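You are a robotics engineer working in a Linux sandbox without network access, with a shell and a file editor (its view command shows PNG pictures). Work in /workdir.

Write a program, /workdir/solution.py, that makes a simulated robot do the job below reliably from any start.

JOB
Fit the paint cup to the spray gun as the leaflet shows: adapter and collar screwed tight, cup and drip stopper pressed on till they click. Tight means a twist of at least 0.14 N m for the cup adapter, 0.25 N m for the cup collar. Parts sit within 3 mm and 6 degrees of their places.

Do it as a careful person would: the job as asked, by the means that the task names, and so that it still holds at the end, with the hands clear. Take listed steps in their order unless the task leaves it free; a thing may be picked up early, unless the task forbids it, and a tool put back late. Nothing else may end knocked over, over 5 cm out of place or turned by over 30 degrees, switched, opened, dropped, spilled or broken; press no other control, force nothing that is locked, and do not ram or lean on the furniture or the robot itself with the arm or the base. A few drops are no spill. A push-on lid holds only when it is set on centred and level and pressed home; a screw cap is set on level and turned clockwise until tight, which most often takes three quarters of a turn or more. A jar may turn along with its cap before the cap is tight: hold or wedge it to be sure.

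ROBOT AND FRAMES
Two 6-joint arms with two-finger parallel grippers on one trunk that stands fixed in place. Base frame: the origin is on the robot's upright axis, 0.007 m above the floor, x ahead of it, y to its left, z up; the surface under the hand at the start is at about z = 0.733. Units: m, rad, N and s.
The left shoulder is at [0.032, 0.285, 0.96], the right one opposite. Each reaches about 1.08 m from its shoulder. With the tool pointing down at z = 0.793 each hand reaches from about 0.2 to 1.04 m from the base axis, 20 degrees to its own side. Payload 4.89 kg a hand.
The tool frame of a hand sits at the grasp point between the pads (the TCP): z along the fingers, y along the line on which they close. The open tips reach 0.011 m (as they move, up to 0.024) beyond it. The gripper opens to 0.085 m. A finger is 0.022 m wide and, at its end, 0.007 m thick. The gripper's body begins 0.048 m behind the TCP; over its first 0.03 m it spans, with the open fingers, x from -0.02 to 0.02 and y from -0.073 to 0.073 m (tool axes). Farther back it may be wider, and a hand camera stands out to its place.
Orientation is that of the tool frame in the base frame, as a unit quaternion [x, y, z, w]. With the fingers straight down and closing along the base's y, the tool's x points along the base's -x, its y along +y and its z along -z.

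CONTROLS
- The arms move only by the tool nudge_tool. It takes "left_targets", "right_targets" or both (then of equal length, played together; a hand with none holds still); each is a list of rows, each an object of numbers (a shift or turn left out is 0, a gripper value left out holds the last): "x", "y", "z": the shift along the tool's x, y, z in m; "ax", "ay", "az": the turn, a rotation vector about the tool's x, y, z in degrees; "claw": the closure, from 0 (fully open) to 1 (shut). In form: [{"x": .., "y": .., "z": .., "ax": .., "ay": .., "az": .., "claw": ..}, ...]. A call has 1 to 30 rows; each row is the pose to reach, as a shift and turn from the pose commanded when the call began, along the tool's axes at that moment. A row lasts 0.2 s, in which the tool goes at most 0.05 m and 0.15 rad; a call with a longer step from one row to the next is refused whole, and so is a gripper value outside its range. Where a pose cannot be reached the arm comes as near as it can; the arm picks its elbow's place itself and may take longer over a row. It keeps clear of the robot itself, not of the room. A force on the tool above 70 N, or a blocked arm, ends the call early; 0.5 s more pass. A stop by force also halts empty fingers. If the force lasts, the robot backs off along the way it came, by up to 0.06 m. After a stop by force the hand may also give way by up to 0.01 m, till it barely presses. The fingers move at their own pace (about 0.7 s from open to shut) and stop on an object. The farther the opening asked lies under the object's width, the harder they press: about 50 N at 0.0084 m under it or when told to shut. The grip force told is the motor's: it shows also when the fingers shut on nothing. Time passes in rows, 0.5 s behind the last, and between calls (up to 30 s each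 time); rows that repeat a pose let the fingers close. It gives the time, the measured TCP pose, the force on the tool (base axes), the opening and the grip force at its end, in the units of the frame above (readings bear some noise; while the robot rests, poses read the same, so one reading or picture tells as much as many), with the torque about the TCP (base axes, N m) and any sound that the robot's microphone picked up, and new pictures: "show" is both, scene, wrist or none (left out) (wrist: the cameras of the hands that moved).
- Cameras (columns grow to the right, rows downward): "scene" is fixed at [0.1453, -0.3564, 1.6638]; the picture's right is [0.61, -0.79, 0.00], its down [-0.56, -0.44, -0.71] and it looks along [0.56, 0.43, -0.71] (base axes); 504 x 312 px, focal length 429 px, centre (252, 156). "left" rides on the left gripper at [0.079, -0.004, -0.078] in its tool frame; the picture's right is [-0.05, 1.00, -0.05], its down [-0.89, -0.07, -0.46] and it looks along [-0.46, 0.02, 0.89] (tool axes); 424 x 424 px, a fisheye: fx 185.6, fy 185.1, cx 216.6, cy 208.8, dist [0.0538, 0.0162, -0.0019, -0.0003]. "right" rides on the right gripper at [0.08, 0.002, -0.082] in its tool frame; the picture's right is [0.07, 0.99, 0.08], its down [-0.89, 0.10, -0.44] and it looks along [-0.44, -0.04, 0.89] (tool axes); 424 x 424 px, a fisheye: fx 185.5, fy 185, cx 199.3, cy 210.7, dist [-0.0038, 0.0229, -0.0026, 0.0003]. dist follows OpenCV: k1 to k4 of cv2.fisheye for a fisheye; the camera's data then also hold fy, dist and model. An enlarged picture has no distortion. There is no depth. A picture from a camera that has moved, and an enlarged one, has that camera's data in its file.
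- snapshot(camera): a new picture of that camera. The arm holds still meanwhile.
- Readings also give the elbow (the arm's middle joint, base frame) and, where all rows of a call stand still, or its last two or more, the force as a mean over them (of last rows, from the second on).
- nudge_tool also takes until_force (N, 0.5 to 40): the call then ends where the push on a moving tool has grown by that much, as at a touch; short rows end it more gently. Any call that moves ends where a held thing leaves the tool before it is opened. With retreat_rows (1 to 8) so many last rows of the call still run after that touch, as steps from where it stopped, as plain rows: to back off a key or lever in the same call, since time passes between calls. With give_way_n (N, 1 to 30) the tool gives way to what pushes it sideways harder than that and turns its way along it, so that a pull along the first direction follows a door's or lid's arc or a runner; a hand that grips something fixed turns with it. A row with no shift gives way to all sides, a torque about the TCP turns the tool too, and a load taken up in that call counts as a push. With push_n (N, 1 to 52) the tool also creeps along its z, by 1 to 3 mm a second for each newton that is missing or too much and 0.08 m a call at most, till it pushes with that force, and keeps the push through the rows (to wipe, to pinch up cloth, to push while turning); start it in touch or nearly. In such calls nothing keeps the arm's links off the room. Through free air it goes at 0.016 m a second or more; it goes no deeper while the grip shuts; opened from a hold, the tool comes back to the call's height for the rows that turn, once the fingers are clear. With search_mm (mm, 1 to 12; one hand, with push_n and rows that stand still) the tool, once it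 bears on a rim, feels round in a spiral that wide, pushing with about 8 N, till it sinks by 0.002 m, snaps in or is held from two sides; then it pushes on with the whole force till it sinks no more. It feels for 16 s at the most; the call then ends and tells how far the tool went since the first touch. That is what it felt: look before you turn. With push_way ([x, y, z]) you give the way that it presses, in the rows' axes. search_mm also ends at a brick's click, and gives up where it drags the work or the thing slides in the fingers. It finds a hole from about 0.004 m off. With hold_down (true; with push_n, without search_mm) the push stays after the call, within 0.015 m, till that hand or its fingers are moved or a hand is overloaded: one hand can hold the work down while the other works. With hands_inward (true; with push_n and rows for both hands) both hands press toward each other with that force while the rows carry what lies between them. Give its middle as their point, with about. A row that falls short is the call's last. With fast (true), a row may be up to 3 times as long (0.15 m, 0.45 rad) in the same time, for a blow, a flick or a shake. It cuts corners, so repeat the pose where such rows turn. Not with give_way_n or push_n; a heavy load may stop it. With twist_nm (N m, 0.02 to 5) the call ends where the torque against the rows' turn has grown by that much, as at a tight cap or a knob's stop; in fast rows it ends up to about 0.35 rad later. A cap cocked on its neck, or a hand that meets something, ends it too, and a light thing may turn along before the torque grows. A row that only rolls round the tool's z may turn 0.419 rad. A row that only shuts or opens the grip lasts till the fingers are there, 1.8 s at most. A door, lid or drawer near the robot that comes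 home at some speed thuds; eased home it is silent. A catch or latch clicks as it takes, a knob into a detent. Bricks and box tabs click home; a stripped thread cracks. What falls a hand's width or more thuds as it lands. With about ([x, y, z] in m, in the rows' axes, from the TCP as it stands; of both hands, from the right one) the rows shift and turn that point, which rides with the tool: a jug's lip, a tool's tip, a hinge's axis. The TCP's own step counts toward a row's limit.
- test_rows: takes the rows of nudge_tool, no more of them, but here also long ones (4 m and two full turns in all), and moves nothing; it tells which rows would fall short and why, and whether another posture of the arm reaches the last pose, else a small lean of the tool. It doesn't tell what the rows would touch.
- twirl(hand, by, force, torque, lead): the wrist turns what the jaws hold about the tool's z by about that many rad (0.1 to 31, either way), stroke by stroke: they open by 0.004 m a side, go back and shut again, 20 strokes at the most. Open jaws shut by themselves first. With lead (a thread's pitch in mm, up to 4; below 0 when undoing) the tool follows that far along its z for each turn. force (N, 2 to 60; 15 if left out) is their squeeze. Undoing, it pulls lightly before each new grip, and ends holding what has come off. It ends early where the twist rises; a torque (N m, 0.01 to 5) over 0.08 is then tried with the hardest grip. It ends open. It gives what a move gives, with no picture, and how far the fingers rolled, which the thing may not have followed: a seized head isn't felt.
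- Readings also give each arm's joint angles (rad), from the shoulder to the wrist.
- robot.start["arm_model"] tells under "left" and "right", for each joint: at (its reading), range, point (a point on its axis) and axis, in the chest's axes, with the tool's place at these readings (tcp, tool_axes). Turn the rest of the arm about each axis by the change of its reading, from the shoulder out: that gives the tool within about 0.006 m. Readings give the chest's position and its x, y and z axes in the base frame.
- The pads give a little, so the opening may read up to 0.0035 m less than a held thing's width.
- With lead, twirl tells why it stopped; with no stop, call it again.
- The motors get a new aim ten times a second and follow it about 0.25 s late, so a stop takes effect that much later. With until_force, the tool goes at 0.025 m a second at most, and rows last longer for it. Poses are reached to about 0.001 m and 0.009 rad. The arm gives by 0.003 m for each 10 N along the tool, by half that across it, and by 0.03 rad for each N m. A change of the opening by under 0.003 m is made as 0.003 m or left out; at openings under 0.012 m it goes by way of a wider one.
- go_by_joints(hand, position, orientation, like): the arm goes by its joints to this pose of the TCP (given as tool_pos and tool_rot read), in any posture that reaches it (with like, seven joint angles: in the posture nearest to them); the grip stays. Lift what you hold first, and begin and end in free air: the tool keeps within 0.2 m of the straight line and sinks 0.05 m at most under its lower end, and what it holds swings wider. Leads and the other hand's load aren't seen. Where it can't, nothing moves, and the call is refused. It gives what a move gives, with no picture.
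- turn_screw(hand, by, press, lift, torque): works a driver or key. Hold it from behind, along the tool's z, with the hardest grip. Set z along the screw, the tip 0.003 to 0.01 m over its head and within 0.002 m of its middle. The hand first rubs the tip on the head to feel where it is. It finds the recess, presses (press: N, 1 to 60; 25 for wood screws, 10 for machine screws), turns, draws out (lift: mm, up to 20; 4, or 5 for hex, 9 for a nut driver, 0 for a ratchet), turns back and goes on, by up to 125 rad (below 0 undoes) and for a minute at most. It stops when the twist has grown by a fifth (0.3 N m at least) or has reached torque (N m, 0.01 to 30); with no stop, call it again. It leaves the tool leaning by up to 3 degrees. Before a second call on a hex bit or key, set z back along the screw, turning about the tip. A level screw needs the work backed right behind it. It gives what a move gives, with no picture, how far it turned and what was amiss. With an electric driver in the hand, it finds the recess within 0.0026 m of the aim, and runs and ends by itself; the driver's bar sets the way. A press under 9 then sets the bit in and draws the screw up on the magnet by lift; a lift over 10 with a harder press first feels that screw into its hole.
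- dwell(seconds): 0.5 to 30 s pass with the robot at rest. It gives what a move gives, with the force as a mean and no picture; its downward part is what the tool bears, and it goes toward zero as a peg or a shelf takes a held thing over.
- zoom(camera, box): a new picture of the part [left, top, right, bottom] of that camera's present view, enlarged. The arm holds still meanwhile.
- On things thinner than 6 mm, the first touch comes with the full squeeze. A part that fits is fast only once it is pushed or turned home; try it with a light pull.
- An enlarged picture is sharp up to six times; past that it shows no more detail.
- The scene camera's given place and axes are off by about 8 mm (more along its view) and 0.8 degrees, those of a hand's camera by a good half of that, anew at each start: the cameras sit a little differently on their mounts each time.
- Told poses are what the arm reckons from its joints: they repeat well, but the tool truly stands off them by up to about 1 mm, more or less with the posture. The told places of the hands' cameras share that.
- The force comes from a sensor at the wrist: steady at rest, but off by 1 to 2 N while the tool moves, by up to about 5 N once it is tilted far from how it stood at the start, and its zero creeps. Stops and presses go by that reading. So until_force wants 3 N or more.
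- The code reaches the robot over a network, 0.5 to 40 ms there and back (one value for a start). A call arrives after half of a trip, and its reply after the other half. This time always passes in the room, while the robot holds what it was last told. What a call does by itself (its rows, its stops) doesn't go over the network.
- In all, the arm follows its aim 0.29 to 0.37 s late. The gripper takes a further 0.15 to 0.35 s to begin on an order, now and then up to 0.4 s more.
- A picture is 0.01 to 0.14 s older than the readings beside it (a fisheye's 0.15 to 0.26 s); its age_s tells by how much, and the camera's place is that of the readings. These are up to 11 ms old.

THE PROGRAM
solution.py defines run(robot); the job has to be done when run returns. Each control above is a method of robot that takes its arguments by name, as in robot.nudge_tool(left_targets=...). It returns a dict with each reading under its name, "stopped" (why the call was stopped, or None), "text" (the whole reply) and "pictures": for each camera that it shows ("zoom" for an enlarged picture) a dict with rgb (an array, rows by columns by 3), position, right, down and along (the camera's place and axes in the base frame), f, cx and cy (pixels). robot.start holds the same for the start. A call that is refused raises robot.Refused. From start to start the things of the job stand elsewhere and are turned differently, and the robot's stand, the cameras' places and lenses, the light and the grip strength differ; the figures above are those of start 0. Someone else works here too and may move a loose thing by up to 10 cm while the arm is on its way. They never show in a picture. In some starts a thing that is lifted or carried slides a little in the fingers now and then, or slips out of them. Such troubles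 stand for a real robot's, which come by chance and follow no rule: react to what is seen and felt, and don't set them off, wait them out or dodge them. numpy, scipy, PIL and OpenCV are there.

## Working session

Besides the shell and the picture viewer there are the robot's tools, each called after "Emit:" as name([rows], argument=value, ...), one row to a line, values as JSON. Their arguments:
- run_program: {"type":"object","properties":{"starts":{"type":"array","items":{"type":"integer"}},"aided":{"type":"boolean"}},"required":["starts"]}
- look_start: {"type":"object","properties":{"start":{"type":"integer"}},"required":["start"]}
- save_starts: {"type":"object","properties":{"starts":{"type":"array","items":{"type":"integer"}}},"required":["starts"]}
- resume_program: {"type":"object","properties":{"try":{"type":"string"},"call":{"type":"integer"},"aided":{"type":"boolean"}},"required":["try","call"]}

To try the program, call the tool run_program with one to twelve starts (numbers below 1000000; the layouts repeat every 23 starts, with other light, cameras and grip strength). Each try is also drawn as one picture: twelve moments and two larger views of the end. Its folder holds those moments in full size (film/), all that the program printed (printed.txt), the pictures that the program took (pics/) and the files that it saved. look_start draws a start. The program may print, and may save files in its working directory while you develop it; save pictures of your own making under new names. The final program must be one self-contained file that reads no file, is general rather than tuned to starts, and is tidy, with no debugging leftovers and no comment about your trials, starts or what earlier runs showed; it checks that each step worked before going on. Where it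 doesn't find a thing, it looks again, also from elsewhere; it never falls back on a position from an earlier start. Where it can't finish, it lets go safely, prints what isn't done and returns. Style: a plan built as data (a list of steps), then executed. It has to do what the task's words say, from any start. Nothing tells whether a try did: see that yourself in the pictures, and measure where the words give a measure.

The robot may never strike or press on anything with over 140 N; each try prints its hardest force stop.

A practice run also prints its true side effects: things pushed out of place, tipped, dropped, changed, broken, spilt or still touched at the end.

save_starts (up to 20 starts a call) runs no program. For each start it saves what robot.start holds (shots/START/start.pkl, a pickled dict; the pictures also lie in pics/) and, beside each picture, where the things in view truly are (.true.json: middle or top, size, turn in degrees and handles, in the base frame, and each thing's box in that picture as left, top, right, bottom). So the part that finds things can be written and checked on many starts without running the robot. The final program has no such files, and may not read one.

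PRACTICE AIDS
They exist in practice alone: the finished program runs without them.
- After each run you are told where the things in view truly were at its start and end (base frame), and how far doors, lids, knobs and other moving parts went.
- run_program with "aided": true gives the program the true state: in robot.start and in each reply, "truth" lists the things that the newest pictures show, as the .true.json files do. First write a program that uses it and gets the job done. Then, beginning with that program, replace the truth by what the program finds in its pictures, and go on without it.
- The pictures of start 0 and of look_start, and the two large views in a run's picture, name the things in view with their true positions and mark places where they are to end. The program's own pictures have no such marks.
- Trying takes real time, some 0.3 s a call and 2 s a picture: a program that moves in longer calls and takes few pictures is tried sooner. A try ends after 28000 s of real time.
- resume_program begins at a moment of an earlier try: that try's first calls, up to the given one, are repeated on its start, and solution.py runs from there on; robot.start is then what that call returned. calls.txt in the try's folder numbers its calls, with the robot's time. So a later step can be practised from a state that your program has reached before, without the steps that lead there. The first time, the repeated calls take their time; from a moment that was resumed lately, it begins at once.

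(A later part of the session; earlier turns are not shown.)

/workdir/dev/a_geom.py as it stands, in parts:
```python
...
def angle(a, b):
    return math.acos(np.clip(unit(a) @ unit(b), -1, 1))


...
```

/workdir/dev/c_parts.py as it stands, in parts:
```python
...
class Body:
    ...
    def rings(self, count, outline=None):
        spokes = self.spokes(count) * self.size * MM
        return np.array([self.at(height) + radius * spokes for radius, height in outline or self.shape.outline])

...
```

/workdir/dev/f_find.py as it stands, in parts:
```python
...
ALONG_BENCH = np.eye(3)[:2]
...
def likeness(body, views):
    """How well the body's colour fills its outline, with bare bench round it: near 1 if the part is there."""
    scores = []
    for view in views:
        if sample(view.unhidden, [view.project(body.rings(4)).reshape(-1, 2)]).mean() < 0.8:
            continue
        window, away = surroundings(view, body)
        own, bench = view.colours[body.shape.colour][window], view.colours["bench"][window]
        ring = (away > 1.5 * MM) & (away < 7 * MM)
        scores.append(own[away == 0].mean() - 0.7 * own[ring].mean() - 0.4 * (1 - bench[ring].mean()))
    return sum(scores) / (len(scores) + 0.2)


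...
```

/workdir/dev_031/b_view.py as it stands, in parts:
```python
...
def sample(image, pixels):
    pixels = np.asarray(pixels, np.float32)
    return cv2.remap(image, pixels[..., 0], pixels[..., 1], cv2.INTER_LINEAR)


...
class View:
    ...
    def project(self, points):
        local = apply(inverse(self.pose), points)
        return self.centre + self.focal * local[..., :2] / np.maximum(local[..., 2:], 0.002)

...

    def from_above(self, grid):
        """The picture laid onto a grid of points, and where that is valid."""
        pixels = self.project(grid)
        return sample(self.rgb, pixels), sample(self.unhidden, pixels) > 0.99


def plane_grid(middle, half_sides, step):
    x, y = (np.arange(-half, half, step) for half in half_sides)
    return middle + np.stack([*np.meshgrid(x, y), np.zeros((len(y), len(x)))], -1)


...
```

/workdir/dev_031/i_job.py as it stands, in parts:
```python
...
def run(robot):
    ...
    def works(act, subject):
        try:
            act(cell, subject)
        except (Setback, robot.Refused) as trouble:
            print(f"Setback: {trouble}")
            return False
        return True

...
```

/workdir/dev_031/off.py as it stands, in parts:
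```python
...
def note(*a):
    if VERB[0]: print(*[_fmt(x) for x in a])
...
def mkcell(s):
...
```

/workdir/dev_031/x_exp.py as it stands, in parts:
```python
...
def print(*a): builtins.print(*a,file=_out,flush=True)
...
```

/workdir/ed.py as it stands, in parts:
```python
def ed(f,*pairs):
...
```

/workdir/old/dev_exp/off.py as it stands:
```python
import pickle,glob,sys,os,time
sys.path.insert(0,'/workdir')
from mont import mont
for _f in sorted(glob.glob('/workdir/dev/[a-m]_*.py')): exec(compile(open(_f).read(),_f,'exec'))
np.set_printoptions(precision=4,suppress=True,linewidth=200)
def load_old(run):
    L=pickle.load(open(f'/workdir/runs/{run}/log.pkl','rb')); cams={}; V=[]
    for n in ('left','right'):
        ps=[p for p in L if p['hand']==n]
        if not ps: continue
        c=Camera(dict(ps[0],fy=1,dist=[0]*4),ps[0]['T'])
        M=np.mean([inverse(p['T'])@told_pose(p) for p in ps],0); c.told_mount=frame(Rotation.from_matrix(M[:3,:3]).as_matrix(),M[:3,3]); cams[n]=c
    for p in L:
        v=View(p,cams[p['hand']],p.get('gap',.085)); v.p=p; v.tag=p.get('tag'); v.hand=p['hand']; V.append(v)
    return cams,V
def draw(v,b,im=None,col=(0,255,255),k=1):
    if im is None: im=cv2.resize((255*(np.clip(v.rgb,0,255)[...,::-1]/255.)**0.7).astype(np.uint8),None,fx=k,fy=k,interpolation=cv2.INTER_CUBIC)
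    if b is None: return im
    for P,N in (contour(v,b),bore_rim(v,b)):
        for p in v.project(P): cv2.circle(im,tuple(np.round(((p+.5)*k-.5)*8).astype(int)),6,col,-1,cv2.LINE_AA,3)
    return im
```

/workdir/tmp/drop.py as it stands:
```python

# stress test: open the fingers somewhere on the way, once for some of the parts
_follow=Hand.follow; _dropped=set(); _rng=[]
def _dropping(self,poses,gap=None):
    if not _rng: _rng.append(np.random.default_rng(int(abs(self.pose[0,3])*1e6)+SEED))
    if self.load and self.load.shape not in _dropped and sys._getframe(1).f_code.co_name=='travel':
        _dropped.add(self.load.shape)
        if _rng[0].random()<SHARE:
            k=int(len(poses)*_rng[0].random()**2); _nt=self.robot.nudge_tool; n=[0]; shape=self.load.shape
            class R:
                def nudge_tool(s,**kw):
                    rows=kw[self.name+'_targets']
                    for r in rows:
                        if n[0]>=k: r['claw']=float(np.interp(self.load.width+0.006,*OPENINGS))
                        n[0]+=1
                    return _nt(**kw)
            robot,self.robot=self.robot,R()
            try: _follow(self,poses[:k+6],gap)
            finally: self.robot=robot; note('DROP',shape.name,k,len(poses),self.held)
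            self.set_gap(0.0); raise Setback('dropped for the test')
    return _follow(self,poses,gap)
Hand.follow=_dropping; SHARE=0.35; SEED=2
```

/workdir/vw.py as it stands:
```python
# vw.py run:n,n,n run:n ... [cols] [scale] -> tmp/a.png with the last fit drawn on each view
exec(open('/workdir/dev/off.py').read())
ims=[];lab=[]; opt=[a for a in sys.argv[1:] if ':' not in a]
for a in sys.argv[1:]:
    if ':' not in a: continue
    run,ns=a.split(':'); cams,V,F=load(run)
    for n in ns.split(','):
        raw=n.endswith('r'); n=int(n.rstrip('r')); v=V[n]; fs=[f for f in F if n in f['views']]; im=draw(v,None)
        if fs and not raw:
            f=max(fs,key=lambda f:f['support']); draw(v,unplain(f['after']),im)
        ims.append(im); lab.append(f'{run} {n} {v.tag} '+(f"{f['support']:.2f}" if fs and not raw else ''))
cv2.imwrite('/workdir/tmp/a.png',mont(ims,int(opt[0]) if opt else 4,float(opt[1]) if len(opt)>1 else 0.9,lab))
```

View /workdir/tmp/a.png

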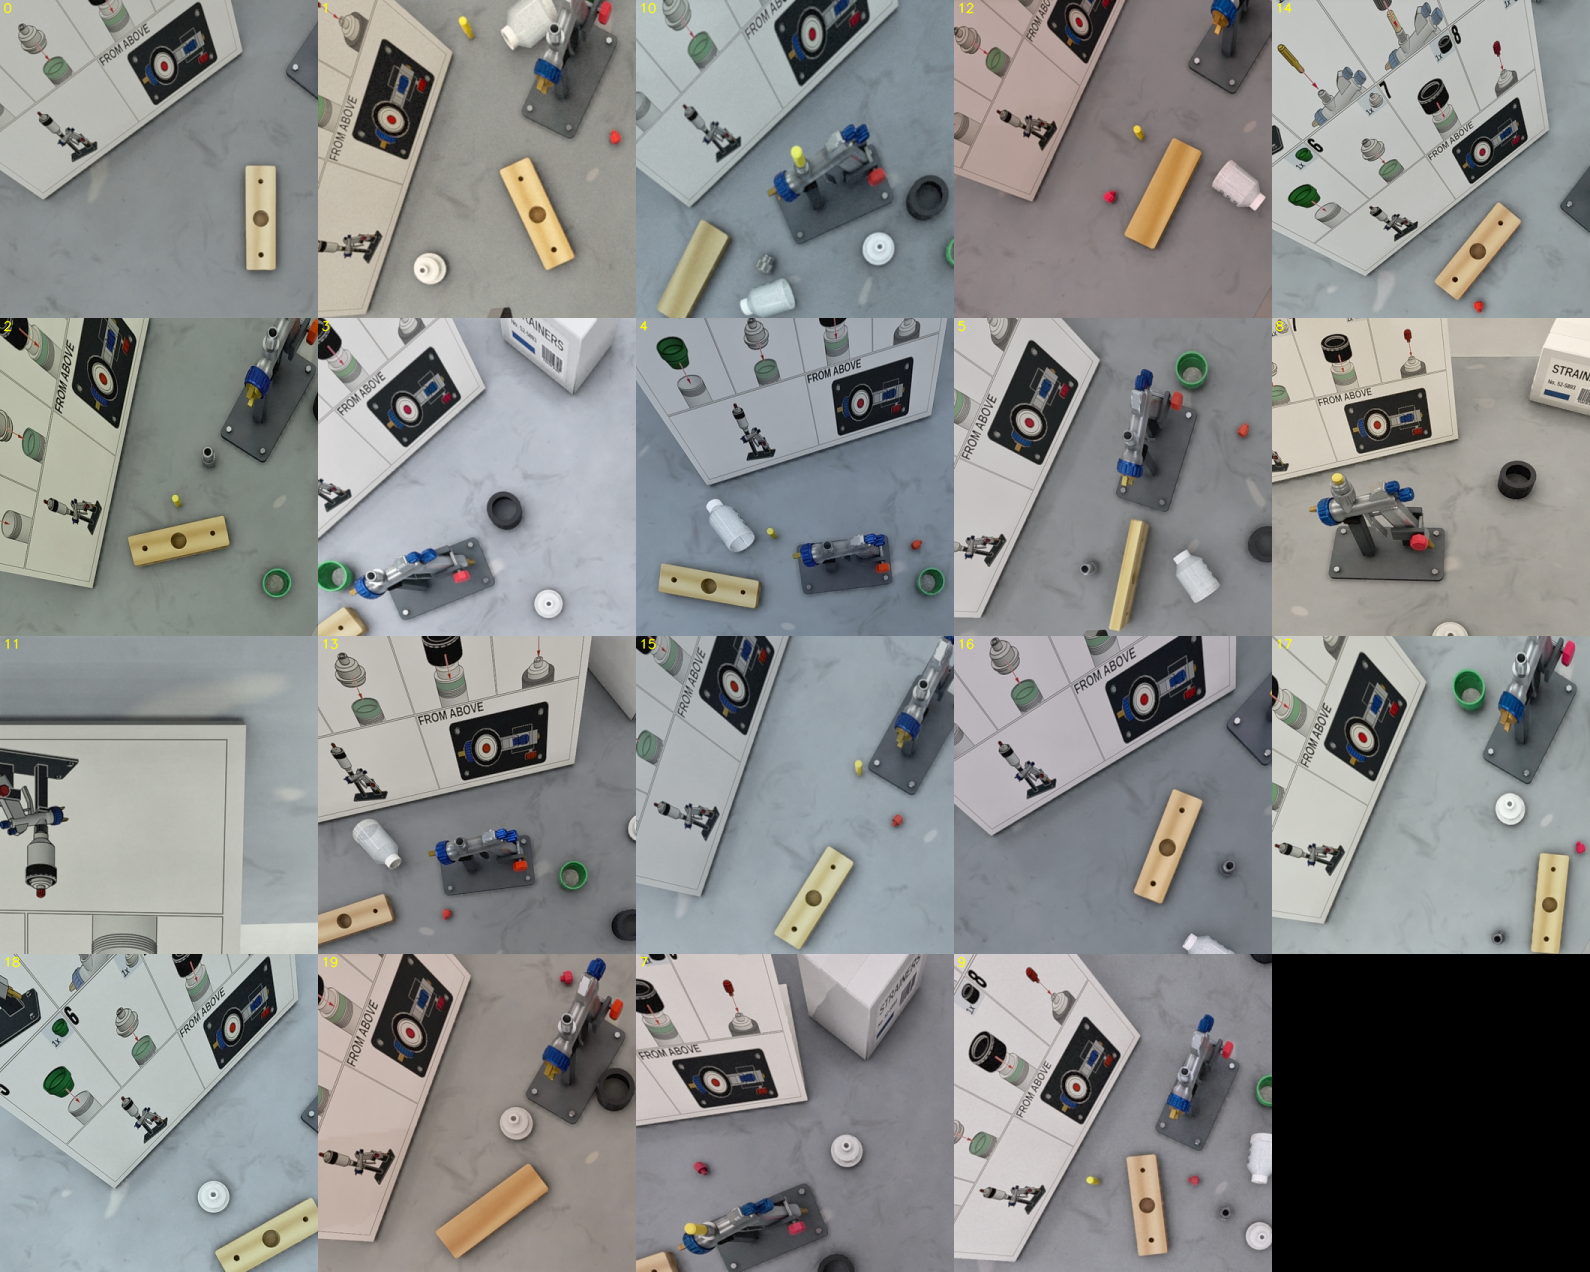

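```bash
cd /workdir && for f in dev/[a-i]_*.py; do grep -v '#DBG' $f | awk -v f=$f 'length>120{print f": "$0}'; done; python -m pyflakes --version 2>&1 | head -1
```

```text
dev/f_find.py:             for u in np.linspace(rear, front, (front - rear) // 3) for v in np.linspace(right, left, (left - right) // 3)]
dev/h_plan.py:     """The tool pose that takes a part with the fingers leaning from its axis, and the length (mm) that the pads hold."""
dev/h_plan.py:             cost = 4 / depth + (aside / 8) ** 2 + (roll / 0.2) ** 2 + 3 * math.sin(2 * angle(axes[:, 1], body.axis)) ** 2
dev/i_job.py:     views = [view for view in cell.views if sample(view.unhidden, [view.project(gun[:3, 3] + 0.03 * np.r_[ALONG_BENCH, -ALONG_BENCH])]).all()]
python3.13: No module named pyflakes
```

```bash
cd /workdir && python - <<'E'
from ed import ed
ed('f_find.py','''            for u in np.linspace(rear, front, (front - rear) // 3) for v in np.linspace(right, left, (left - right) // 3)]''',
'''            for u in np.linspace(rear, front, (front - rear) // 3)
            for v in np.linspace(right, left, (left - right) // 3)]''',
'''        if sample(view.unhidden, [view.project(body.rings(4)).reshape(-1, 2)]).mean() < 0.8:''','''        if view.share_shown(body.rings(4)) < 0.8:''')
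ed('b_view.py','''    def from_above(self, grid):''','''    def share_shown(self, points):
        return sample(self.unhidden, [self.project(points).reshape(-1, 2)]).mean()

    def from_above(self, grid):''')
ed('h_plan.py','"""The tool pose that takes a part with the fingers leaning from its axis, and the length (mm) that the pads hold."""','"""The pose that takes a part with the fingers leaning from its axis, and the length (mm) that the pads hold."""',
'''            cost = 4 / depth + (aside / 8) ** 2 + (roll / 0.2) ** 2 + 3 * math.sin(2 * angle(axes[:, 1], body.axis)) ** 2
''','''            slant = math.sin(2 * angle(axes[:, 1], body.axis))
            cost = 4 / depth + (aside / 8) ** 2 + (roll / 0.2) ** 2 + 3 * slant ** 2
''')
ed('i_job.py','''    views = [view for view in cell.views if sample(view.unhidden, [view.project(gun[:3, 3] + 0.03 * np.r_[ALONG_BENCH, -ALONG_BENCH])]).all()]
''','''    views = [view for view in cell.views if view.share_shown(plane_grid(gun[:3, 3], (0.025, 0.025), 0.01)) > 0.99]
''','''        except (Setback, robot.Refused) as trouble:
''','''        except (Setback, robot.Refused, ValueError, cv2.error) as trouble:  # the last two: a useless picture
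            if not isinstance(trouble, Setback): note(traceback.format_exc())  #DBG
''')
E
./build.sh dev tmp/drop.py; python - <<'E'
exec(open('/workdir/dev/off.py').read())
for s in (0,3,9,17):
    c=mkcell(s); print(s,c.gun[:3,3],c.size,len(c.loose))
E
```

```text
1982 solution.py
0 [0.8533 0.0368 0.8618] 0.9961557233114587 7
3 [ 0.8688 -0.1829  0.862 ] 1.01264668982534 7
9 [0.8375 0.0316 0.8565] 0.9451312824641687 7
17 [0.8769 0.0791 0.8726] 1.0273526033410945 7
```

Emit:
run_program(starts=[0,1,3,4,5,6,8,9,11,12,15,19], aided=true)

```text
start 0: the program ran to its end; ended at 1156 s after 645 calls; force stops 0; side effects: none; picture: runs/032_start0/film.png
truly, at the start (base frame, m): inlet strainer middle [0.605, 0.255, 0.748], turned -6.0 degrees; cup sieve middle [0.733, 0.122, 0.744], turned -141.0 degrees; cup lid middle [0.627, 0.064, 0.748], turned 128.0 degrees; cup adapter middle [0.804, -0.157, 0.746], turned 171.0 degrees; paint cup middle [0.719, -0.166, 0.757], turned -2.0 degrees; cup collar middle [0.88, -0.342, 0.745], turned -22.0 degrees; drip stopper middle [0.713, -0.038, 0.74], turned -125.0 degrees; cup holder middle [0.766, 0.301, 0.741], turned -49.0 degrees
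truly, at the end (base frame, m): cup sieve middle [0.853, 0.037, 0.94], turned -154.0 degrees; cup lid middle [0.853, 0.038, 0.959], turned 125.0 degrees; cup adapter middle [0.853, 0.037, 0.865], turned -161.0 degrees; paint cup middle [0.853, 0.037, 0.905], turned -12.0 degrees; cup collar middle [0.853, 0.037, 0.944], turned -150.0 degrees; drip stopper middle [0.853, 0.038, 0.976], turned 151.0 degrees
Setback: the cup adapter does not sit in its place
Setback: dropped for the test
Setback: dropped for the test
Setback: dropped for the test
Setback: dropped for the test
Done: the cup is fitted.

start 1: the program ran to its end; ended at 1203 s after 630 calls; force stops 0; side effects: none; picture: runs/032_start1/film.png
truly, at the start (base frame, m): inlet strainer middle [0.973, -0.29, 0.759], turned -49.0 degrees; cup sieve middle [0.801, -0.394, 0.755], turned 116.0 degrees; cup lid middle [0.976, 0.078, 0.759], turned 65.0 degrees; cup adapter middle [0.664, -0.359, 0.757], turned 55.0 degrees; paint cup middle [0.884, -0.309, 0.768], turned 50.0 degrees; cup collar middle [0.599, -0.43, 0.756], turned -104.0 degrees; drip stopper middle [0.725, -0.182, 0.751], turned -61.0 degrees
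truly, at the end (base frame, m): cup sieve middle [0.82, -0.232, 0.956], turned 128.0 degrees; cup lid middle [0.819, -0.233, 0.975], turned -158.0 degrees; cup adapter middle [0.82, -0.233, 0.879], turned -94.0 degrees; paint cup middle [0.82, -0.233, 0.92], turned 70.0 degrees; cup collar middle [0.82, -0.233, 0.96], turned -103.0 degrees; drip stopper middle [0.819, -0.233, 0.993], turned 165.0 degrees
Setback: dropped for the test
Setback: dropped for the test
Setback: the cup lid is no longer where it was
Setback: dropped for the test
Setback: dropped for the test
Done: the cup is fitted.

start 3: the program ran to its end; ended at 1254 s after 652 calls; force stops 0; side effects: none; picture: runs/032_start3/film.png
truly, at the start (base frame, m): inlet strainer middle [0.76, -0.012, 0.746], turned -47.0 degrees; cup sieve middle [0.957, -0.081, 0.742], turned 45.0 degrees; cup lid middle [0.717, -0.337, 0.746], turned 28.0 degrees; cup adapter middle [0.982, 0.062, 0.744], turned -59.0 degrees; paint cup middle [0.685, -0.098, 0.755], turned -36.0 degrees; cup collar middle [0.888, -0.369, 0.743], turned 30.0 degrees; drip stopper middle [0.78, 0.047, 0.738], turned 93.0 degrees
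truly, at the end (base frame, m): inlet strainer middle [0.868, -0.182, 0.867], turned 31.0 degrees; cup sieve middle [0.869, -0.182, 0.941], turned 160.0 degrees; cup lid middle [0.869, -0.183, 0.96], turned 26.0 degrees; cup adapter middle [0.869, -0.183, 0.865], turned 150.0 degrees; paint cup middle [0.869, -0.183, 0.905], turned 55.0 degrees; cup collar middle [0.869, -0.183, 0.945], turned 40.0 degrees; drip stopper middle [0.869, -0.183, 0.978], turned 137.0 degrees
Setback: the cup adapter is no longer where it was
Setback: the paint cup is no longer where it was
Setback: dropped for the test
Setback: dropped for the test
Setback: there is no way to take the cup collar
Done: the cup is fitted.

start 4: the program ran to its end; ended at 926 s after 517 calls; force stops 0; side effects: none; picture: runs/032_start4/film.png
truly, at the start (base frame, m): inlet strainer middle [0.889, -0.17, 0.747], turned -169.0 degrees; cup sieve middle [0.71, -0.4, 0.744], turned 136.0 degrees; cup lid middle [0.625, -0.271, 0.747], turned 44.0 degrees; cup adapter middle [0.738, -0.007, 0.746], turned -135.0 degrees; paint cup middle [0.927, -0.11, 0.756], turned 14.0 degrees; cup collar middle [0.682, -0.517, 0.745], turned 84.0 degrees; drip stopper middle [0.782, -0.405, 0.74], turned -81.0 degrees; cup holder middle [0.848, -0.033, 0.74], turned -122.0 degrees
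truly, at the end (base frame, m): cup sieve middle [0.804, -0.243, 0.938], turned -146.0 degrees; cup lid middle [0.804, -0.243, 0.957], turned 68.0 degrees; cup adapter middle [0.804, -0.243, 0.863], turned 87.0 degrees; paint cup middle [0.804, -0.243, 0.903], turned -135.0 degrees; cup collar middle [0.804, -0.243, 0.943], turned 167.0 degrees; drip stopper middle [0.804, -0.243, 0.974], turned 88.0 degrees
Setback: dropped for the test
Setback: dropped for the test
Setback: dropped for the test
Done: the cup is fitted.

start 5: the program ran to its end; ended at 931 s after 481 calls; force stops 0; side effects: none; picture: runs/032_start5/film.png
truly, at the start (base frame, m): inlet strainer middle [0.728, 0.149, 0.763], turned -161.0 degrees; cup sieve middle [0.84, -0.264, 0.76], turned -161.0 degrees; cup lid middle [0.704, -0.395, 0.763], turned 19.0 degrees; cup adapter middle [0.931, 0.062, 0.761], turned 107.0 degrees; paint cup middle [0.768, 0.031, 0.772], turned 138.0 degrees; cup collar middle [0.669, -0.038, 0.76], turned 37.0 degrees
truly, at the end (base frame, m): cup sieve middle [0.84, -0.264, 0.76], turned -161.0 degrees; cup lid middle [0.704, -0.395, 0.763], turned 19.0 degrees; cup adapter middle [0.871, -0.11, 0.877], turned -51.0 degrees; paint cup middle [0.839, -0.039, 0.774], turned -79.0 degrees; cup collar middle [0.669, -0.038, 0.76], turned 37.0 degrees
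Setback: dropped for the test
Setback: the fingers met something over the paint cup
Setback: the fingers met something over the paint cup
Setback: the fingers met something over the paint cup
Setback: the fingers met something over the paint cup
Setback: the fingers met something over the paint cup
Setback: the fingers met something over the paint cup
Setback: the fingers met something over the paint cup
Setback: the fingers met something over the paint cup
Not done: set the cup on the adapter; press the cup on till it clicks; put the sieve into the cup; put the lid on; set the collar on the cup; screw the collar tight; set the drip stopper into the lid; press the drip stopper in till it clicks

start 6: the program ran to its end; ended at 1004 s after 525 calls; force stops 0; side effects: none; picture: runs/032_start6/film.png
truly, at the start (base frame, m): inlet strainer middle [0.781, -0.02, 0.752], turned -140.0 degrees; cup sieve middle [0.922, 0.046, 0.748], turned 20.0 degrees; cup lid middle [0.75, -0.16, 0.752], turned -85.0 degrees; cup adapter middle [0.682, 0.445, 0.75], turned 72.0 degrees; paint cup middle [0.704, 0.304, 0.761], turned -28.0 degrees; cup collar middle [0.703, 0.169, 0.749], turned -94.0 degrees; drip stopper middle [0.79, 0.05, 0.744], turned -15.0 degrees
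truly, at the end (base frame, m): inlet strainer middle [0.852, 0.187, 0.877], turned 160.0 degrees; cup lid middle [0.853, 0.187, 0.973], turned -56.0 degrees; cup adapter middle [0.852, 0.187, 0.874], turned 168.0 degrees; paint cup middle [0.852, 0.187, 0.917], turned -166.0 degrees; cup collar middle [0.852, 0.187, 0.958], turned -163.0 degrees; drip stopper middle [0.853, 0.187, 0.992], turned -134.0 degrees
Setback: dropped for the test
Setback: dropped for the test
Done: the cup is fitted.

start 8: the program ran to its end; ended at 1109 s after 593 calls; force stops 0; side effects: none; picture: runs/032_start8/film.png
truly, at the start (base frame, m): inlet strainer middle [0.784, 0.031, 0.754], turned -61.0 degrees; cup sieve middle [0.662, -0.071, 0.75], turned 87.0 degrees; cup lid middle [0.705, -0.201, 0.753], turned 53.0 degrees; cup adapter middle [0.936, -0.026, 0.752], turned 47.0 degrees; paint cup middle [0.769, 0.285, 0.763], turned -177.0 degrees; cup collar middle [0.963, -0.334, 0.751], turned 100.0 degrees; drip stopper middle [0.683, 0.123, 0.746], turned 87.0 degrees
truly, at the end (base frame, m): inlet strainer middle [0.854, -0.09, 0.876], turned 12.0 degrees; cup sieve middle [0.854, -0.091, 0.951], turned 82.0 degrees; cup lid middle [0.853, -0.091, 0.971], turned 149.0 degrees; cup adapter middle [0.854, -0.09, 0.874], turned -174.0 degrees; paint cup middle [0.854, -0.09, 0.915], turned -171.0 degrees; cup collar middle [0.854, -0.09, 0.956], turned 124.0 degrees; drip stopper middle [0.853, -0.091, 0.989], turned 174.0 degrees
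Setback: dropped for the test
Setback: the cup sieve is no longer where it was
Setback: the left hand did not get there: stopped in row 18 (left hand): the held thing left the tool
Setback: the right hand did not get there: stopped in row 9 (right hand): the held thing left the tool
Done: the cup is fitted.

start 9: the program ran to its end; ended at 822 s after 435 calls; force stops 0; side effects: none; picture: runs/032_start9/film.png
truly, at the start (base frame, m): inlet strainer middle [0.925, 0.204, 0.749], turned -34.0 degrees; cup sieve middle [0.733, -0.052, 0.745], turned -87.0 degrees; cup lid middle [0.643, 0.168, 0.748], turned -24.0 degrees; cup adapter middle [0.713, 0.158, 0.747], turned -82.0 degrees; paint cup middle [0.697, 0.056, 0.757], turned 107.0 degrees; cup collar middle [0.845, -0.266, 0.746], turned -179.0 degrees; drip stopper middle [0.784, 0.132, 0.741], turned 18.0 degrees
truly, at the end (base frame, m): cup sieve middle [0.837, 0.031, 0.933], turned -159.0 degrees; cup lid middle [0.837, 0.031, 0.951], turned -8.0 degrees; cup adapter middle [0.837, 0.031, 0.861], turned 120.0 degrees; paint cup middle [0.837, 0.031, 0.899], turned 163.0 degrees; cup collar middle [0.837, 0.031, 0.937], turned -15.0 degrees; drip stopper middle [0.837, 0.031, 0.968], turned 165.0 degrees
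Setback: dropped for the test
Setback: dropped for the test
Setback: dropped for the test
Done: the cup is fitted.

start 11: the program ran to its end; ended at 957 s after 515 calls; force stops 0; side effects: none; picture: runs/032_start11/film.png
truly, at the start (base frame, m): inlet strainer middle [0.8, 0.046, 0.751], turned -56.0 degrees; cup sieve middle [0.627, -0.208, 0.747], turned 74.0 degrees; cup lid middle [0.766, -0.402, 0.75], turned 114.0 degrees; cup adapter middle [0.736, 0.026, 0.749], turned -175.0 degrees; paint cup middle [0.743, 0.34, 0.76], turned -158.0 degrees; cup collar middle [0.883, -0.3, 0.748], turned -167.0 degrees; cup holder middle [0.78, 0.217, 0.743], turned -122.0 degrees
truly, at the end (base frame, m): cup sieve middle [0.835, -0.042, 0.949], turned 103.0 degrees; cup lid middle [0.835, -0.043, 0.969], turned 147.0 degrees; cup adapter middle [0.835, -0.043, 0.871], turned -155.0 degrees; paint cup middle [0.835, -0.043, 0.913], turned 177.0 degrees; cup collar middle [0.835, -0.043, 0.954], turned -1.0 degrees; drip stopper middle [0.835, -0.043, 0.987], turned 64.0 degrees
Setback: dropped for the test
Setback: the right hand did not get there: stopped in row 6 (right hand): the held thing left the tool
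Setback: the right hand did not get there: stopped in row 7 (right hand): the held thing left the tool
Setback: dropped for the test
Done: the cup is fitted.

start 12: the program ran to its end; ended at 1069 s after 599 calls; force stops 0; side effects: none; picture: runs/032_start12/film.png
truly, at the start (base frame, m): inlet strainer middle [0.93, 0.149, 0.757], turned -152.0 degrees; cup sieve middle [0.791, -0.181, 0.753], turned 61.0 degrees; cup lid middle [0.702, -0.102, 0.757], turned 24.0 degrees; cup adapter middle [0.805, -0.289, 0.755], turned -11.0 degrees; paint cup middle [0.742, 0.145, 0.767], turned -8.0 degrees; cup collar middle [0.692, -0.378, 0.754], turned 130.0 degrees; drip stopper middle [0.922, 0.26, 0.749], turned -98.0 degrees
truly, at the end (base frame, m): cup sieve middle [0.879, -0.057, 0.961], turned 61.0 degrees; cup lid middle [0.88, -0.057, 0.981], turned -4.0 degrees; cup adapter middle [0.88, -0.057, 0.881], turned 168.0 degrees; paint cup middle [0.88, -0.057, 0.923], turned 149.0 degrees; cup collar middle [0.88, -0.057, 0.965], turned -35.0 degrees; drip stopper middle [0.88, -0.057, 0.999], turned 160.0 degrees
Setback: dropped for the test
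Setback: the inlet strainer is no longer where it was
Setback: dropped for the test
Setback: dropped for the test
Setback: dropped for the test
Done: the cup is fitted.

start 15: the program ran to its end; ended at 360 s after 203 calls; force stops 0; side effects: none; picture: runs/032_start15/film.png
truly, at the start (base frame, m): inlet strainer middle [0.884, 0.178, 0.75], turned -110.0 degrees; cup sieve middle [0.645, 0.127, 0.746], turned 35.0 degrees; cup lid middle [0.73, -0.078, 0.75], turned 54.0 degrees; cup adapter middle [0.795, -0.1, 0.748], turned 91.0 degrees; paint cup middle [0.706, 0.005, 0.759], turned 154.0 degrees; cup collar middle [0.747, -0.186, 0.747], turned -103.0 degrees; cup holder middle [0.811, 0.374, 0.743], turned -82.0 degrees
truly, at the end (base frame, m): inlet strainer middle [1.051, 0.17, 0.741], turned 169.0 degrees; cup sieve middle [0.645, 0.127, 0.746], turned 35.0 degrees; cup lid middle [0.73, -0.078, 0.75], turned 54.0 degrees; cup adapter middle [0.795, -0.1, 0.748], turned 91.0 degrees; paint cup middle [0.706, 0.005, 0.759], turned 154.0 degrees; cup collar middle [0.747, -0.186, 0.747], turned -103.0 degrees
Setback: dropped for the test
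Setback: there is no way to take the inlet strainer
Setback: there is no way to take the inlet strainer
Setback: there is no way to take the inlet strainer
Setback: there is no way to take the inlet strainer
Setback: there is no way to take the inlet strainer
Setback: there is no way to take the inlet strainer
Setback: there is no way to take the inlet strainer
Setback: there is no way to take the inlet strainer
Not done: put the strainer into the inlet; set the adapter on the inlet; screw the adapter tight; set the cup on the adapter; press the cup on till it clicks; put the sieve into the cup; put the lid on; set the collar on the cup; screw the collar tight; set the drip stopper into the lid; press the drip stopper in till it clicks

start 19: the program ran to its end; ended at 1194 s after 604 calls; force stops 0; side effects: none; picture: runs/032_start19/film.png
truly, at the start (base frame, m): 
truly, at the end (base frame, m): inlet strainer middle [0.851, 0.115, 0.88], turned 39.0 degrees; cup sieve middle [0.851, 0.116, 0.957], turned -124.0 degrees; cup lid middle [0.851, 0.116, 0.977], turned 146.0 degrees; cup adapter middle [0.851, 0.115, 0.877], turned 143.0 degrees; paint cup middle [0.851, 0.115, 0.92], turned -33.0 degrees; cup collar middle [0.851, 0.115, 0.962], turned -118.0 degrees
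Setback: dropped for the test
Setback: dropped for the test
Setback: the drip stopper is not to be found
Setback: the drip stopper is not to be found
Setback: there is no way to take the drip stopper
Setback: there is no way to take the drip stopper
Setback: the drip stopper is not to be found
Setback: there is no way to take the drip stopper
Setback: there is no way to take the drip stopper
Setback: the drip stopper is no longer where it was
Not done: set the drip stopper into the lid; press the drip stopper in till it clicks
```

```bash
cd /workdir && L(){ grep -v -e rival -e perch -e twist -e stroke -e candidate runs/032_start$1/log.txt; }; L 5 | grep -A22 DROP | cut -c1-250; echo ------; L 15 | grep -A8 DROP | cut -c1-220;  echo ------; L 19 | grep -A40 'DROP drip' | cut -c1-220; echo -----; grep -B22 'does not sit' runs/032_start0/log.txt | grep -v -e twist | cut -c1-200
```

```text
 478.2 c270 v58 DROP paint cup 0 24 <cup [833.3 -22.8 876.7] ax [-0.391  0.915  0.103] x0.977>
 479.9 c271 v58 PRINT Setback: dropped for the test
 483.4 c273 v58 STEP set the cup on the adapter
 513.9 c284 v62 located <cup [808.  -20.  770.6] ax [ 0.838 -0.545  0.028] x0.985> (true [-1.  -0.8  2.3] tilt 82/88)
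 513.9 c284 v62   seat [ -32.3331   69.9197 -146.1082] 88.42 (true [ -33.3   69.1 -143.8] tilt 82/0)
 513.9 c284 v62 carry 13.94 left Grip(width=48.8, low=24, high=75.1, floor=-inf) pick (h 147 lean -33 roll 16) place (h 34 lean -30 roll -0) <cup [770.6  64.2 779.3] ax [-0.826 -0.563  0.   ] x0.986> <cup [35.   0.  -8.4] ax [-0.866 -0.     0.5  ] x0
 524.1 c286 v62     trimmed [-0.1  0.8 -0.9] [ 0.004 -0.     0.004]
 530.8 c288 v63   there 0.5021 [ 0.1471 -0.1452 -0.    ] (true [-1.2 -0.7  2.3] tilt 82/88)
 533.0 c289 v63   touched [ 0.3572  0.0784 25.6519]
 533.0 c289 v63 PRINT Setback: the fingers met something over the paint cup
 536.5 c291 v63 STEP set the cup on the adapter
 561.6 c306 v71     trimmed [ 0.8463 -0.3392 -1.7274] [-0.0041  0.001   0.0023]
 571.9 c318 v77     trimmed [-0.6607  0.1416  1.0726] [-0.0014  0.0017  0.0026]
 571.9 c320 v79 loose <cup [809.2 -14.4 771.3] ax [ 0.766 -0.643  0.   ] x0.986> <sieve [ 840.9 -263.7  747.3] ax [0. 0. 1.] x0.986> <lid [ 705.  -395.5  747.3] ax [0. 0. 1.] x0.986> <collar [668.7 -39.9 771.2] ax [ 0.  0. -1.] x0.986> <stopper [ 744
 583.2 c322 v79     trimmed [ 0.6628 -1.1064 -1.5812] [0.0034 0.001  0.0022]
 587.6 c326 v81 located <cup [808.6 -18.7 768.6] ax [ 0.795 -0.587  0.156] x0.982> (true [ 0.1  0.3 -0.4] tilt 81/81)
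 587.6 c326 v81   seat [ -33.4817   69.7577 -143.3754] 81 (true [ -33.3   70.1 -143.8] tilt 81/0)
 587.6 c326 v81 carry 12.06 left Grip(width=48.8, low=24, high=75.1, floor=-inf) pick (h 145 lean -9 roll 11) place (h 34 lean -0 roll -15) <cup [770.6  64.2 779.3] ax [-0.826 -0.563  0.   ] x0.986> <cup [37.5  0.  13. ] ax [-1. -0. -0.] x0.982>
 600.8 c328 v81     trimmed [-0.3  1.  -0.8] [ 0.002 -0.002  0.002]
 608.7 c331 v82   there 0.9538 [-0.4824  0.3532  0.    ] (true [ 0.6 -0.  -0.4] tilt 81/81)
 611.0 c332 v82   touched [ 0.4641 -0.6608 21.3925]
 611.0 c332 v82 PRINT Setback: the fingers met something over the paint cup
 614.7 c334 v82 STEP set the cup on the adapter
------
 127.1 c83 v45 DROP inlet strainer 6 25 <strainer [854.5 140.9 899.1] ax [-0.118  0.054  0.991] x0.976>
 128.6 c84 v45 PRINT Setback: dropped for the test
 132.0 c86 v45 STEP put the strainer into the inlet
 136.8 c88 v45     trimmed [-0.0956  0.194   1.2559] [ 0.0015  0.0036 -0.0017]
 150.1 c95 v49 located <strainer [1047.3  155.2  740.4] ax [ 0.197  0.98  -0.002] x0.972> (true [0.8 0.3 0.7] tilt 90/90)
 150.1 c95 v49   seat [ 202.672    67.1276 -125.5375] 90.13 (true [ 203.5   67.4 -124.9] tilt 90/0)
 150.1 c95 v49 PRINT Setback: there is no way to take the inlet strainer
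 150.1 c95 v49 STEP put the strainer into the inlet
 185.1 c120 v65 loose <strainer [1047.1  156.5  740. ] ax [0.174 0.985 0.   ] x0.974> <adapter [ 793.2 -101.3  734.8] ax [0. 0. 1.] x0.974> <cup [671.4  17.4 758.5] ax [ 0.94  -0.342  0.   ] x0.974> <sieve [643.8 126.7 7
------
 805.7 c411 v92 DROP drip stopper 20 27 <stopper [ 851.9  115.4 1038.9] ax [0.007 0.005 1.   ] x1.077>
 807.4 c412 v92 PRINT Setback: dropped for the test
 810.8 c414 v92 STEP set the drip stopper into the lid
 818.5 c416 v92     trimmed [-0.5  1.   1.3] [ 0.002  0.002 -0.004]
 865.7 c449 v112 loose <stopper [ 851.9  115.3 1038.8] ax [0.007 0.005 1.   ] x1.077>
 881.3 c455 v114 PRINT Setback: the drip stopper is not to be found
 881.3 c455 v114 STEP set the drip stopper into the lid
 926.1 c484 v130     trimmed [-0.4563  0.0669  1.2415] [-0.0014  0.0012 -0.0018]
 926.1 c486 v132 loose <stopper [ 851.9  115.3 1038.8] ax [0.007 0.005 1.   ] x1.077>
 941.5 c492 v134 PRINT Setback: the drip stopper is not to be found
 941.5 c492 v134 STEP set the drip stopper into the lid
 977.6 c506 v140 located <stopper [903.8  52.6 738.2] ax [0.602 0.58  0.548] x1.073> 
 977.6 c506 v140   seat [  58.6804  -56.8932 -255.8834] 56.76 
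 977.6 c506 v140 PRINT Setback: there is no way to take the drip stopper
 977.6 c506 v140 STEP set the drip stopper into the lid
1024.3 c520 v146 located <stopper [903.8  53.  738.1] ax [0.618 0.563 0.549] x1.072> 
1024.3 c520 v146   seat [  58.8555  -56.6881 -256.0059] 56.71 
1024.3 c520 v146 PRINT Setback: there is no way to take the drip stopper
1024.3 c520 v146 STEP set the drip stopper into the lid
1057.4 c546 v162 loose <stopper [1097.7  190.2  738.1] ax [-0.642  0.539  0.545] x1.079>
1083.5 c556 v166 PRINT Setback: the drip stopper is not to be found
1083.5 c556 v166 STEP set the drip stopper into the lid
1098.7 c561 v168 located <stopper [903.6  52.3 738. ] ax [0.601 0.58  0.55 ] x1.073> 
1098.7 c561 v168   seat [  58.555   -57.2156 -256.1021] 56.63 
1098.7 c561 v168 PRINT Setback: there is no way to take the drip stopper
1098.7 c561 v168 STEP set the drip stopper into the lid
1116.9 c566 v170 located <stopper [903.7  52.4 738.4] ax [0.589 0.594 0.548] x1.073> 
1116.9 c566 v170   seat [  58.5307  -56.9582 -255.7341] 56.75 
1116.9 c566 v170 PRINT Setback: there is no way to take the drip stopper
1116.9 c566 v170 STEP set the drip stopper into the lid
1154.7 c592 v186 loose
1169.2 c597 v188 located <stopper [832.6 -23.7 738.1] ax [-0.082  0.835  0.545] x1.078> 
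1169.2 c597 v188   seat [ -19.4364 -130.591  -256.0223] 57 
1169.2 c597 v188 carry 6.802 right None pick (h 268 lean -34 roll -12) place (h 210 lean -90 roll -0) seat <stopper [18.5 -0.  23.2] ax [-1. -0. -0.] x1.078>
1183.1 c600 v189   there 0 [0. 0. 0.] 
1183.1 c600 v189 PRINT Setback: the drip stopper is no longer where it was
1193.7 c604 v189 PRINT Not done: set the drip stopper into the lid; press the drip stopper in till it clicks
1193.7 c604 v189 cpu 89.41
-----
 165.1 c101 v52   touch True [-0.2662 -0.1768  5.5308]
 165.1 c101 v52   at [-0.2662 -0.1768  5.5308] proud 5.531
 170.2 c102 v52   ! the right tool went since the first touch: [-0.0002, -0.0001, -0.0001]
 170.2 c102 v52   ! stopped in row 2 (right hand): it sank and bears again, or is held from two sides; the commanded pose is now the measured one
 170.2 c102 v52     searched stopped in row 2 (right hand): it sank and bears again, or is held from two sides; the commanded pose is now the measured one [-2.36 -1.57  6.84]
 170.2 c102 v52   at [-0.3872 -0.195   1.2276] proud 1.228
 175.5 c106 v52     trimmed [-0.5708 -0.2471  3.0156] [0. 0. 0.]
 175.5 c107 v53    perch 0 0.2595 0.6996 [ 0.0689 -0.0965 -2.1576] 0.1918
 175.5 c107 v53    perch -4 0.2678 0.7583 [ 0.0751  0.0466 -4.5761] 0.1293
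 175.5 c107 v53    perch 4 0.2246 0.5537 [-0.0745  0.0115  3.554 ] 0.1657
 175.5 c107 v53    perch 8 0.1872 0.4617 [ 0.0337 -0.0142  7.3383] 0.04373
 175.5 c107 v53    perch 12 0.1176 0.3491 [ 0.0046 -0.0089 12.1267] 0.1085
 175.5 c107 v53    perch 16 0.09239 0.2469 [ 0.0863  0.0129 16.7858] 0.02866
 183.5 c109 v53     trimmed [-0.6  0.   1.6] [0.    0.002 0.002]
 190.4 c111 v53     trimmed [ 0.6966  0.5642 -1.8457] [-0.0001  0.0003  0.0001]
 193.7 c114 v55    perch 0 0.269 0.9176 [-0.2927 -0.1271 -1.3094] 1.848
 193.7 c114 v55    perch -4 0.2832 0.9586 [-0.1571 -0.0094 -4.0024] 3.449
 193.7 c114 v55    perch 4 0.3298 0.8297 [-0.1376 -0.2511  3.5109] 4.297
 193.7 c114 v55    perch 8 0.3369 0.7946 [-0.2629  0.0104  5.6396] 2.452
 193.7 c114 v55    perch 12 0.2466 0.6697 [-0.0391 -0.1041 12.1501] 1.438
 193.7 c114 v55    perch 16 0.2127 0.6242 [-0.2219  0.0955 14.7945] 2.806
 193.7 c114 v55   seat [-0.1376 -0.2511  3.5109] 4.297 (true [ 2.7 -2.7  1.8] tilt 20/0)
 193.7 c114 v55 PRINT Setback: the cup adapter does not sit in its place
```

```bash
cd /workdir && grep -A32 'does not sit' runs/032_start0/log.txt | grep -v -e twist -e trimmed| cut -c1-170 | head -24; grep -B36 'does not sit' runs/032_start0/log.txt | head -14 | cut -c1-220; python vw.py 032_start5:81,82 032_start15:48,49 032_start19:139,140,187,189 032_start0:52,53r,54r,55r 4 .8
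```

```text
 193.7 c114 v55 PRINT Setback: the cup adapter does not sit in its place
 193.7 c114 v55 STEP set the adapter on the inlet
 201.0 c118 v57    perch 0 0.2712 0.9114 [ 0.0581 -0.2592 -2.1699] 1.01
 201.0 c118 v57    perch -4 0.342 0.9336 [ 0.0887 -0.2801 -3.3554] 3.282
 201.0 c118 v57    perch 4 0.2654 0.8047 [ 0.1185 -0.1235  3.5943] 1.365
 201.0 c118 v57    perch 8 0.2845 0.7535 [0.1231 0.0849 6.1823] 2.081
 201.0 c118 v57    perch 12 0.2125 0.6307 [ 0.1295  0.1678 12.3599] 1.342
 201.0 c118 v57    perch 16 0.2398 0.5794 [ 0.2504  0.0783 14.7687] 2.508
 201.0 c118 v57 located <adapter [853.3  37.2 852.4] ax [-0.055 -0.016  0.998] x0.993> (true [ 3.4 -3.   4.5] tilt 20/3)
 201.0 c118 v57   seat [ 0.0887 -0.2801 -3.3554] 3.282 (true [ 3.5 -3.3  1.1] tilt 20/0)
 201.0 c118 v57 STEP screw the adapter tight
 201.0 c118 v57 screwing 3.16 left (h 318 lean 0 roll 0) 15 False
 214.9 c124 v57   stroke True 1.56 0 [ 1.6 -0.9  0.1] 0.2837
 290.4 c202 v57   tighten 0.01772 35 zero after 0.01524
 300.3 c206 v57   stroke False 83.84 0.01 [ 2.6 -1.1  2.8] -0.3163
 310.3 c211 v57   stroke False 167.6 0.02 [ 0.6 -4.   1.6] -0.9163
 320.9 c216 v57   stroke False 251.4 0.02 [-0.4  0.   2.5] -0.4163
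 146.9 c91 v49    rival 1.303 0.6864 <adapter [ 804.6 -157.4  733. ] ax [0. 0. 1.] x1.000> 0.8731 1
 146.9 c91 v49    rival 0.5108 0.1955 <adapter [ 810.9 -150.7  744.5] ax [-0.638 -0.77   0.   ] x0.991> 0.7444 0.3103
 146.9 c91 v49    rival 0.5002 0.2345 <adapter [ 814.1 -157.5  744.5] ax [-0.974  0.225  0.002] x0.992> 0.6751 0.2604
 146.9 c91 v49    rival 0.562 0.2315 <adapter [ 814.  -153.3  744.2] ax [-0.833 -0.553  0.009] x0.986> 0.7181 0.405
 146.9 c91 v49    rival 0.5002 0.2345 <adapter [ 814.1 -157.5  744.5] ax [-0.974  0.225  0.002] x0.992> 0.6751 0.2604
 146.9 c91 v49    rival 0.4856 0.2171 <adapter [ 794.2 -167.8  744.6] ax [ 0.711  0.703 -0.004] x0.992> 0.7208 0.1938
 146.9 c91 v49    rival 0.4786 0.2294 <adapter [ 801.3 -159.   759.6] ax [ 0.  0. -1.] x0.992> 0.7683 0.05014
 146.9 c91 v49 located <adapter [ 804.6 -157.4  733. ] ax [0. 0. 1.] x1.000> (true [-0.6  0.4 -0.2] tilt 0/0)
 146.9 c91 v49   seat [ -47.8785 -194.678  -122.6084] 0.0001146 (true [ -48.5 -194.3 -122.9] tilt 0/0)
 146.9 c91 v49 carry 0.5901 right None pick (h 180 lean -15 roll 0) place (h 255 lean -15 roll 0) seat <adapter [ 6.8  0.  26.2] ax [-0.259  0.    -0.966] x1.000>
 150.8 c93 v50   there 0.697 [-0.1837  0.093   0.    ] (true [-0.4  0.3 -0.2] tilt 0/0)
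 153.5 c95 v51   there 0.5433 [-0.5512  0.0011  0.    ] (true [ 0.1  0.3 -0.2] tilt 0/0)
 156.9 c97 v51    route [[ 80. -16.   8.], [ 80. -16.  13.], [84.  3. 26.], [85.  4. 20.]]
 161.0 c99 v52   load 0.8732 [0.2912 0.3448 0.4373] 0.8186 0.8732 prior (true [-0.3  1.4  0.5] tilt 0/0) seen (true [-0.6  0.9  0.1] tilt 0/1)
```

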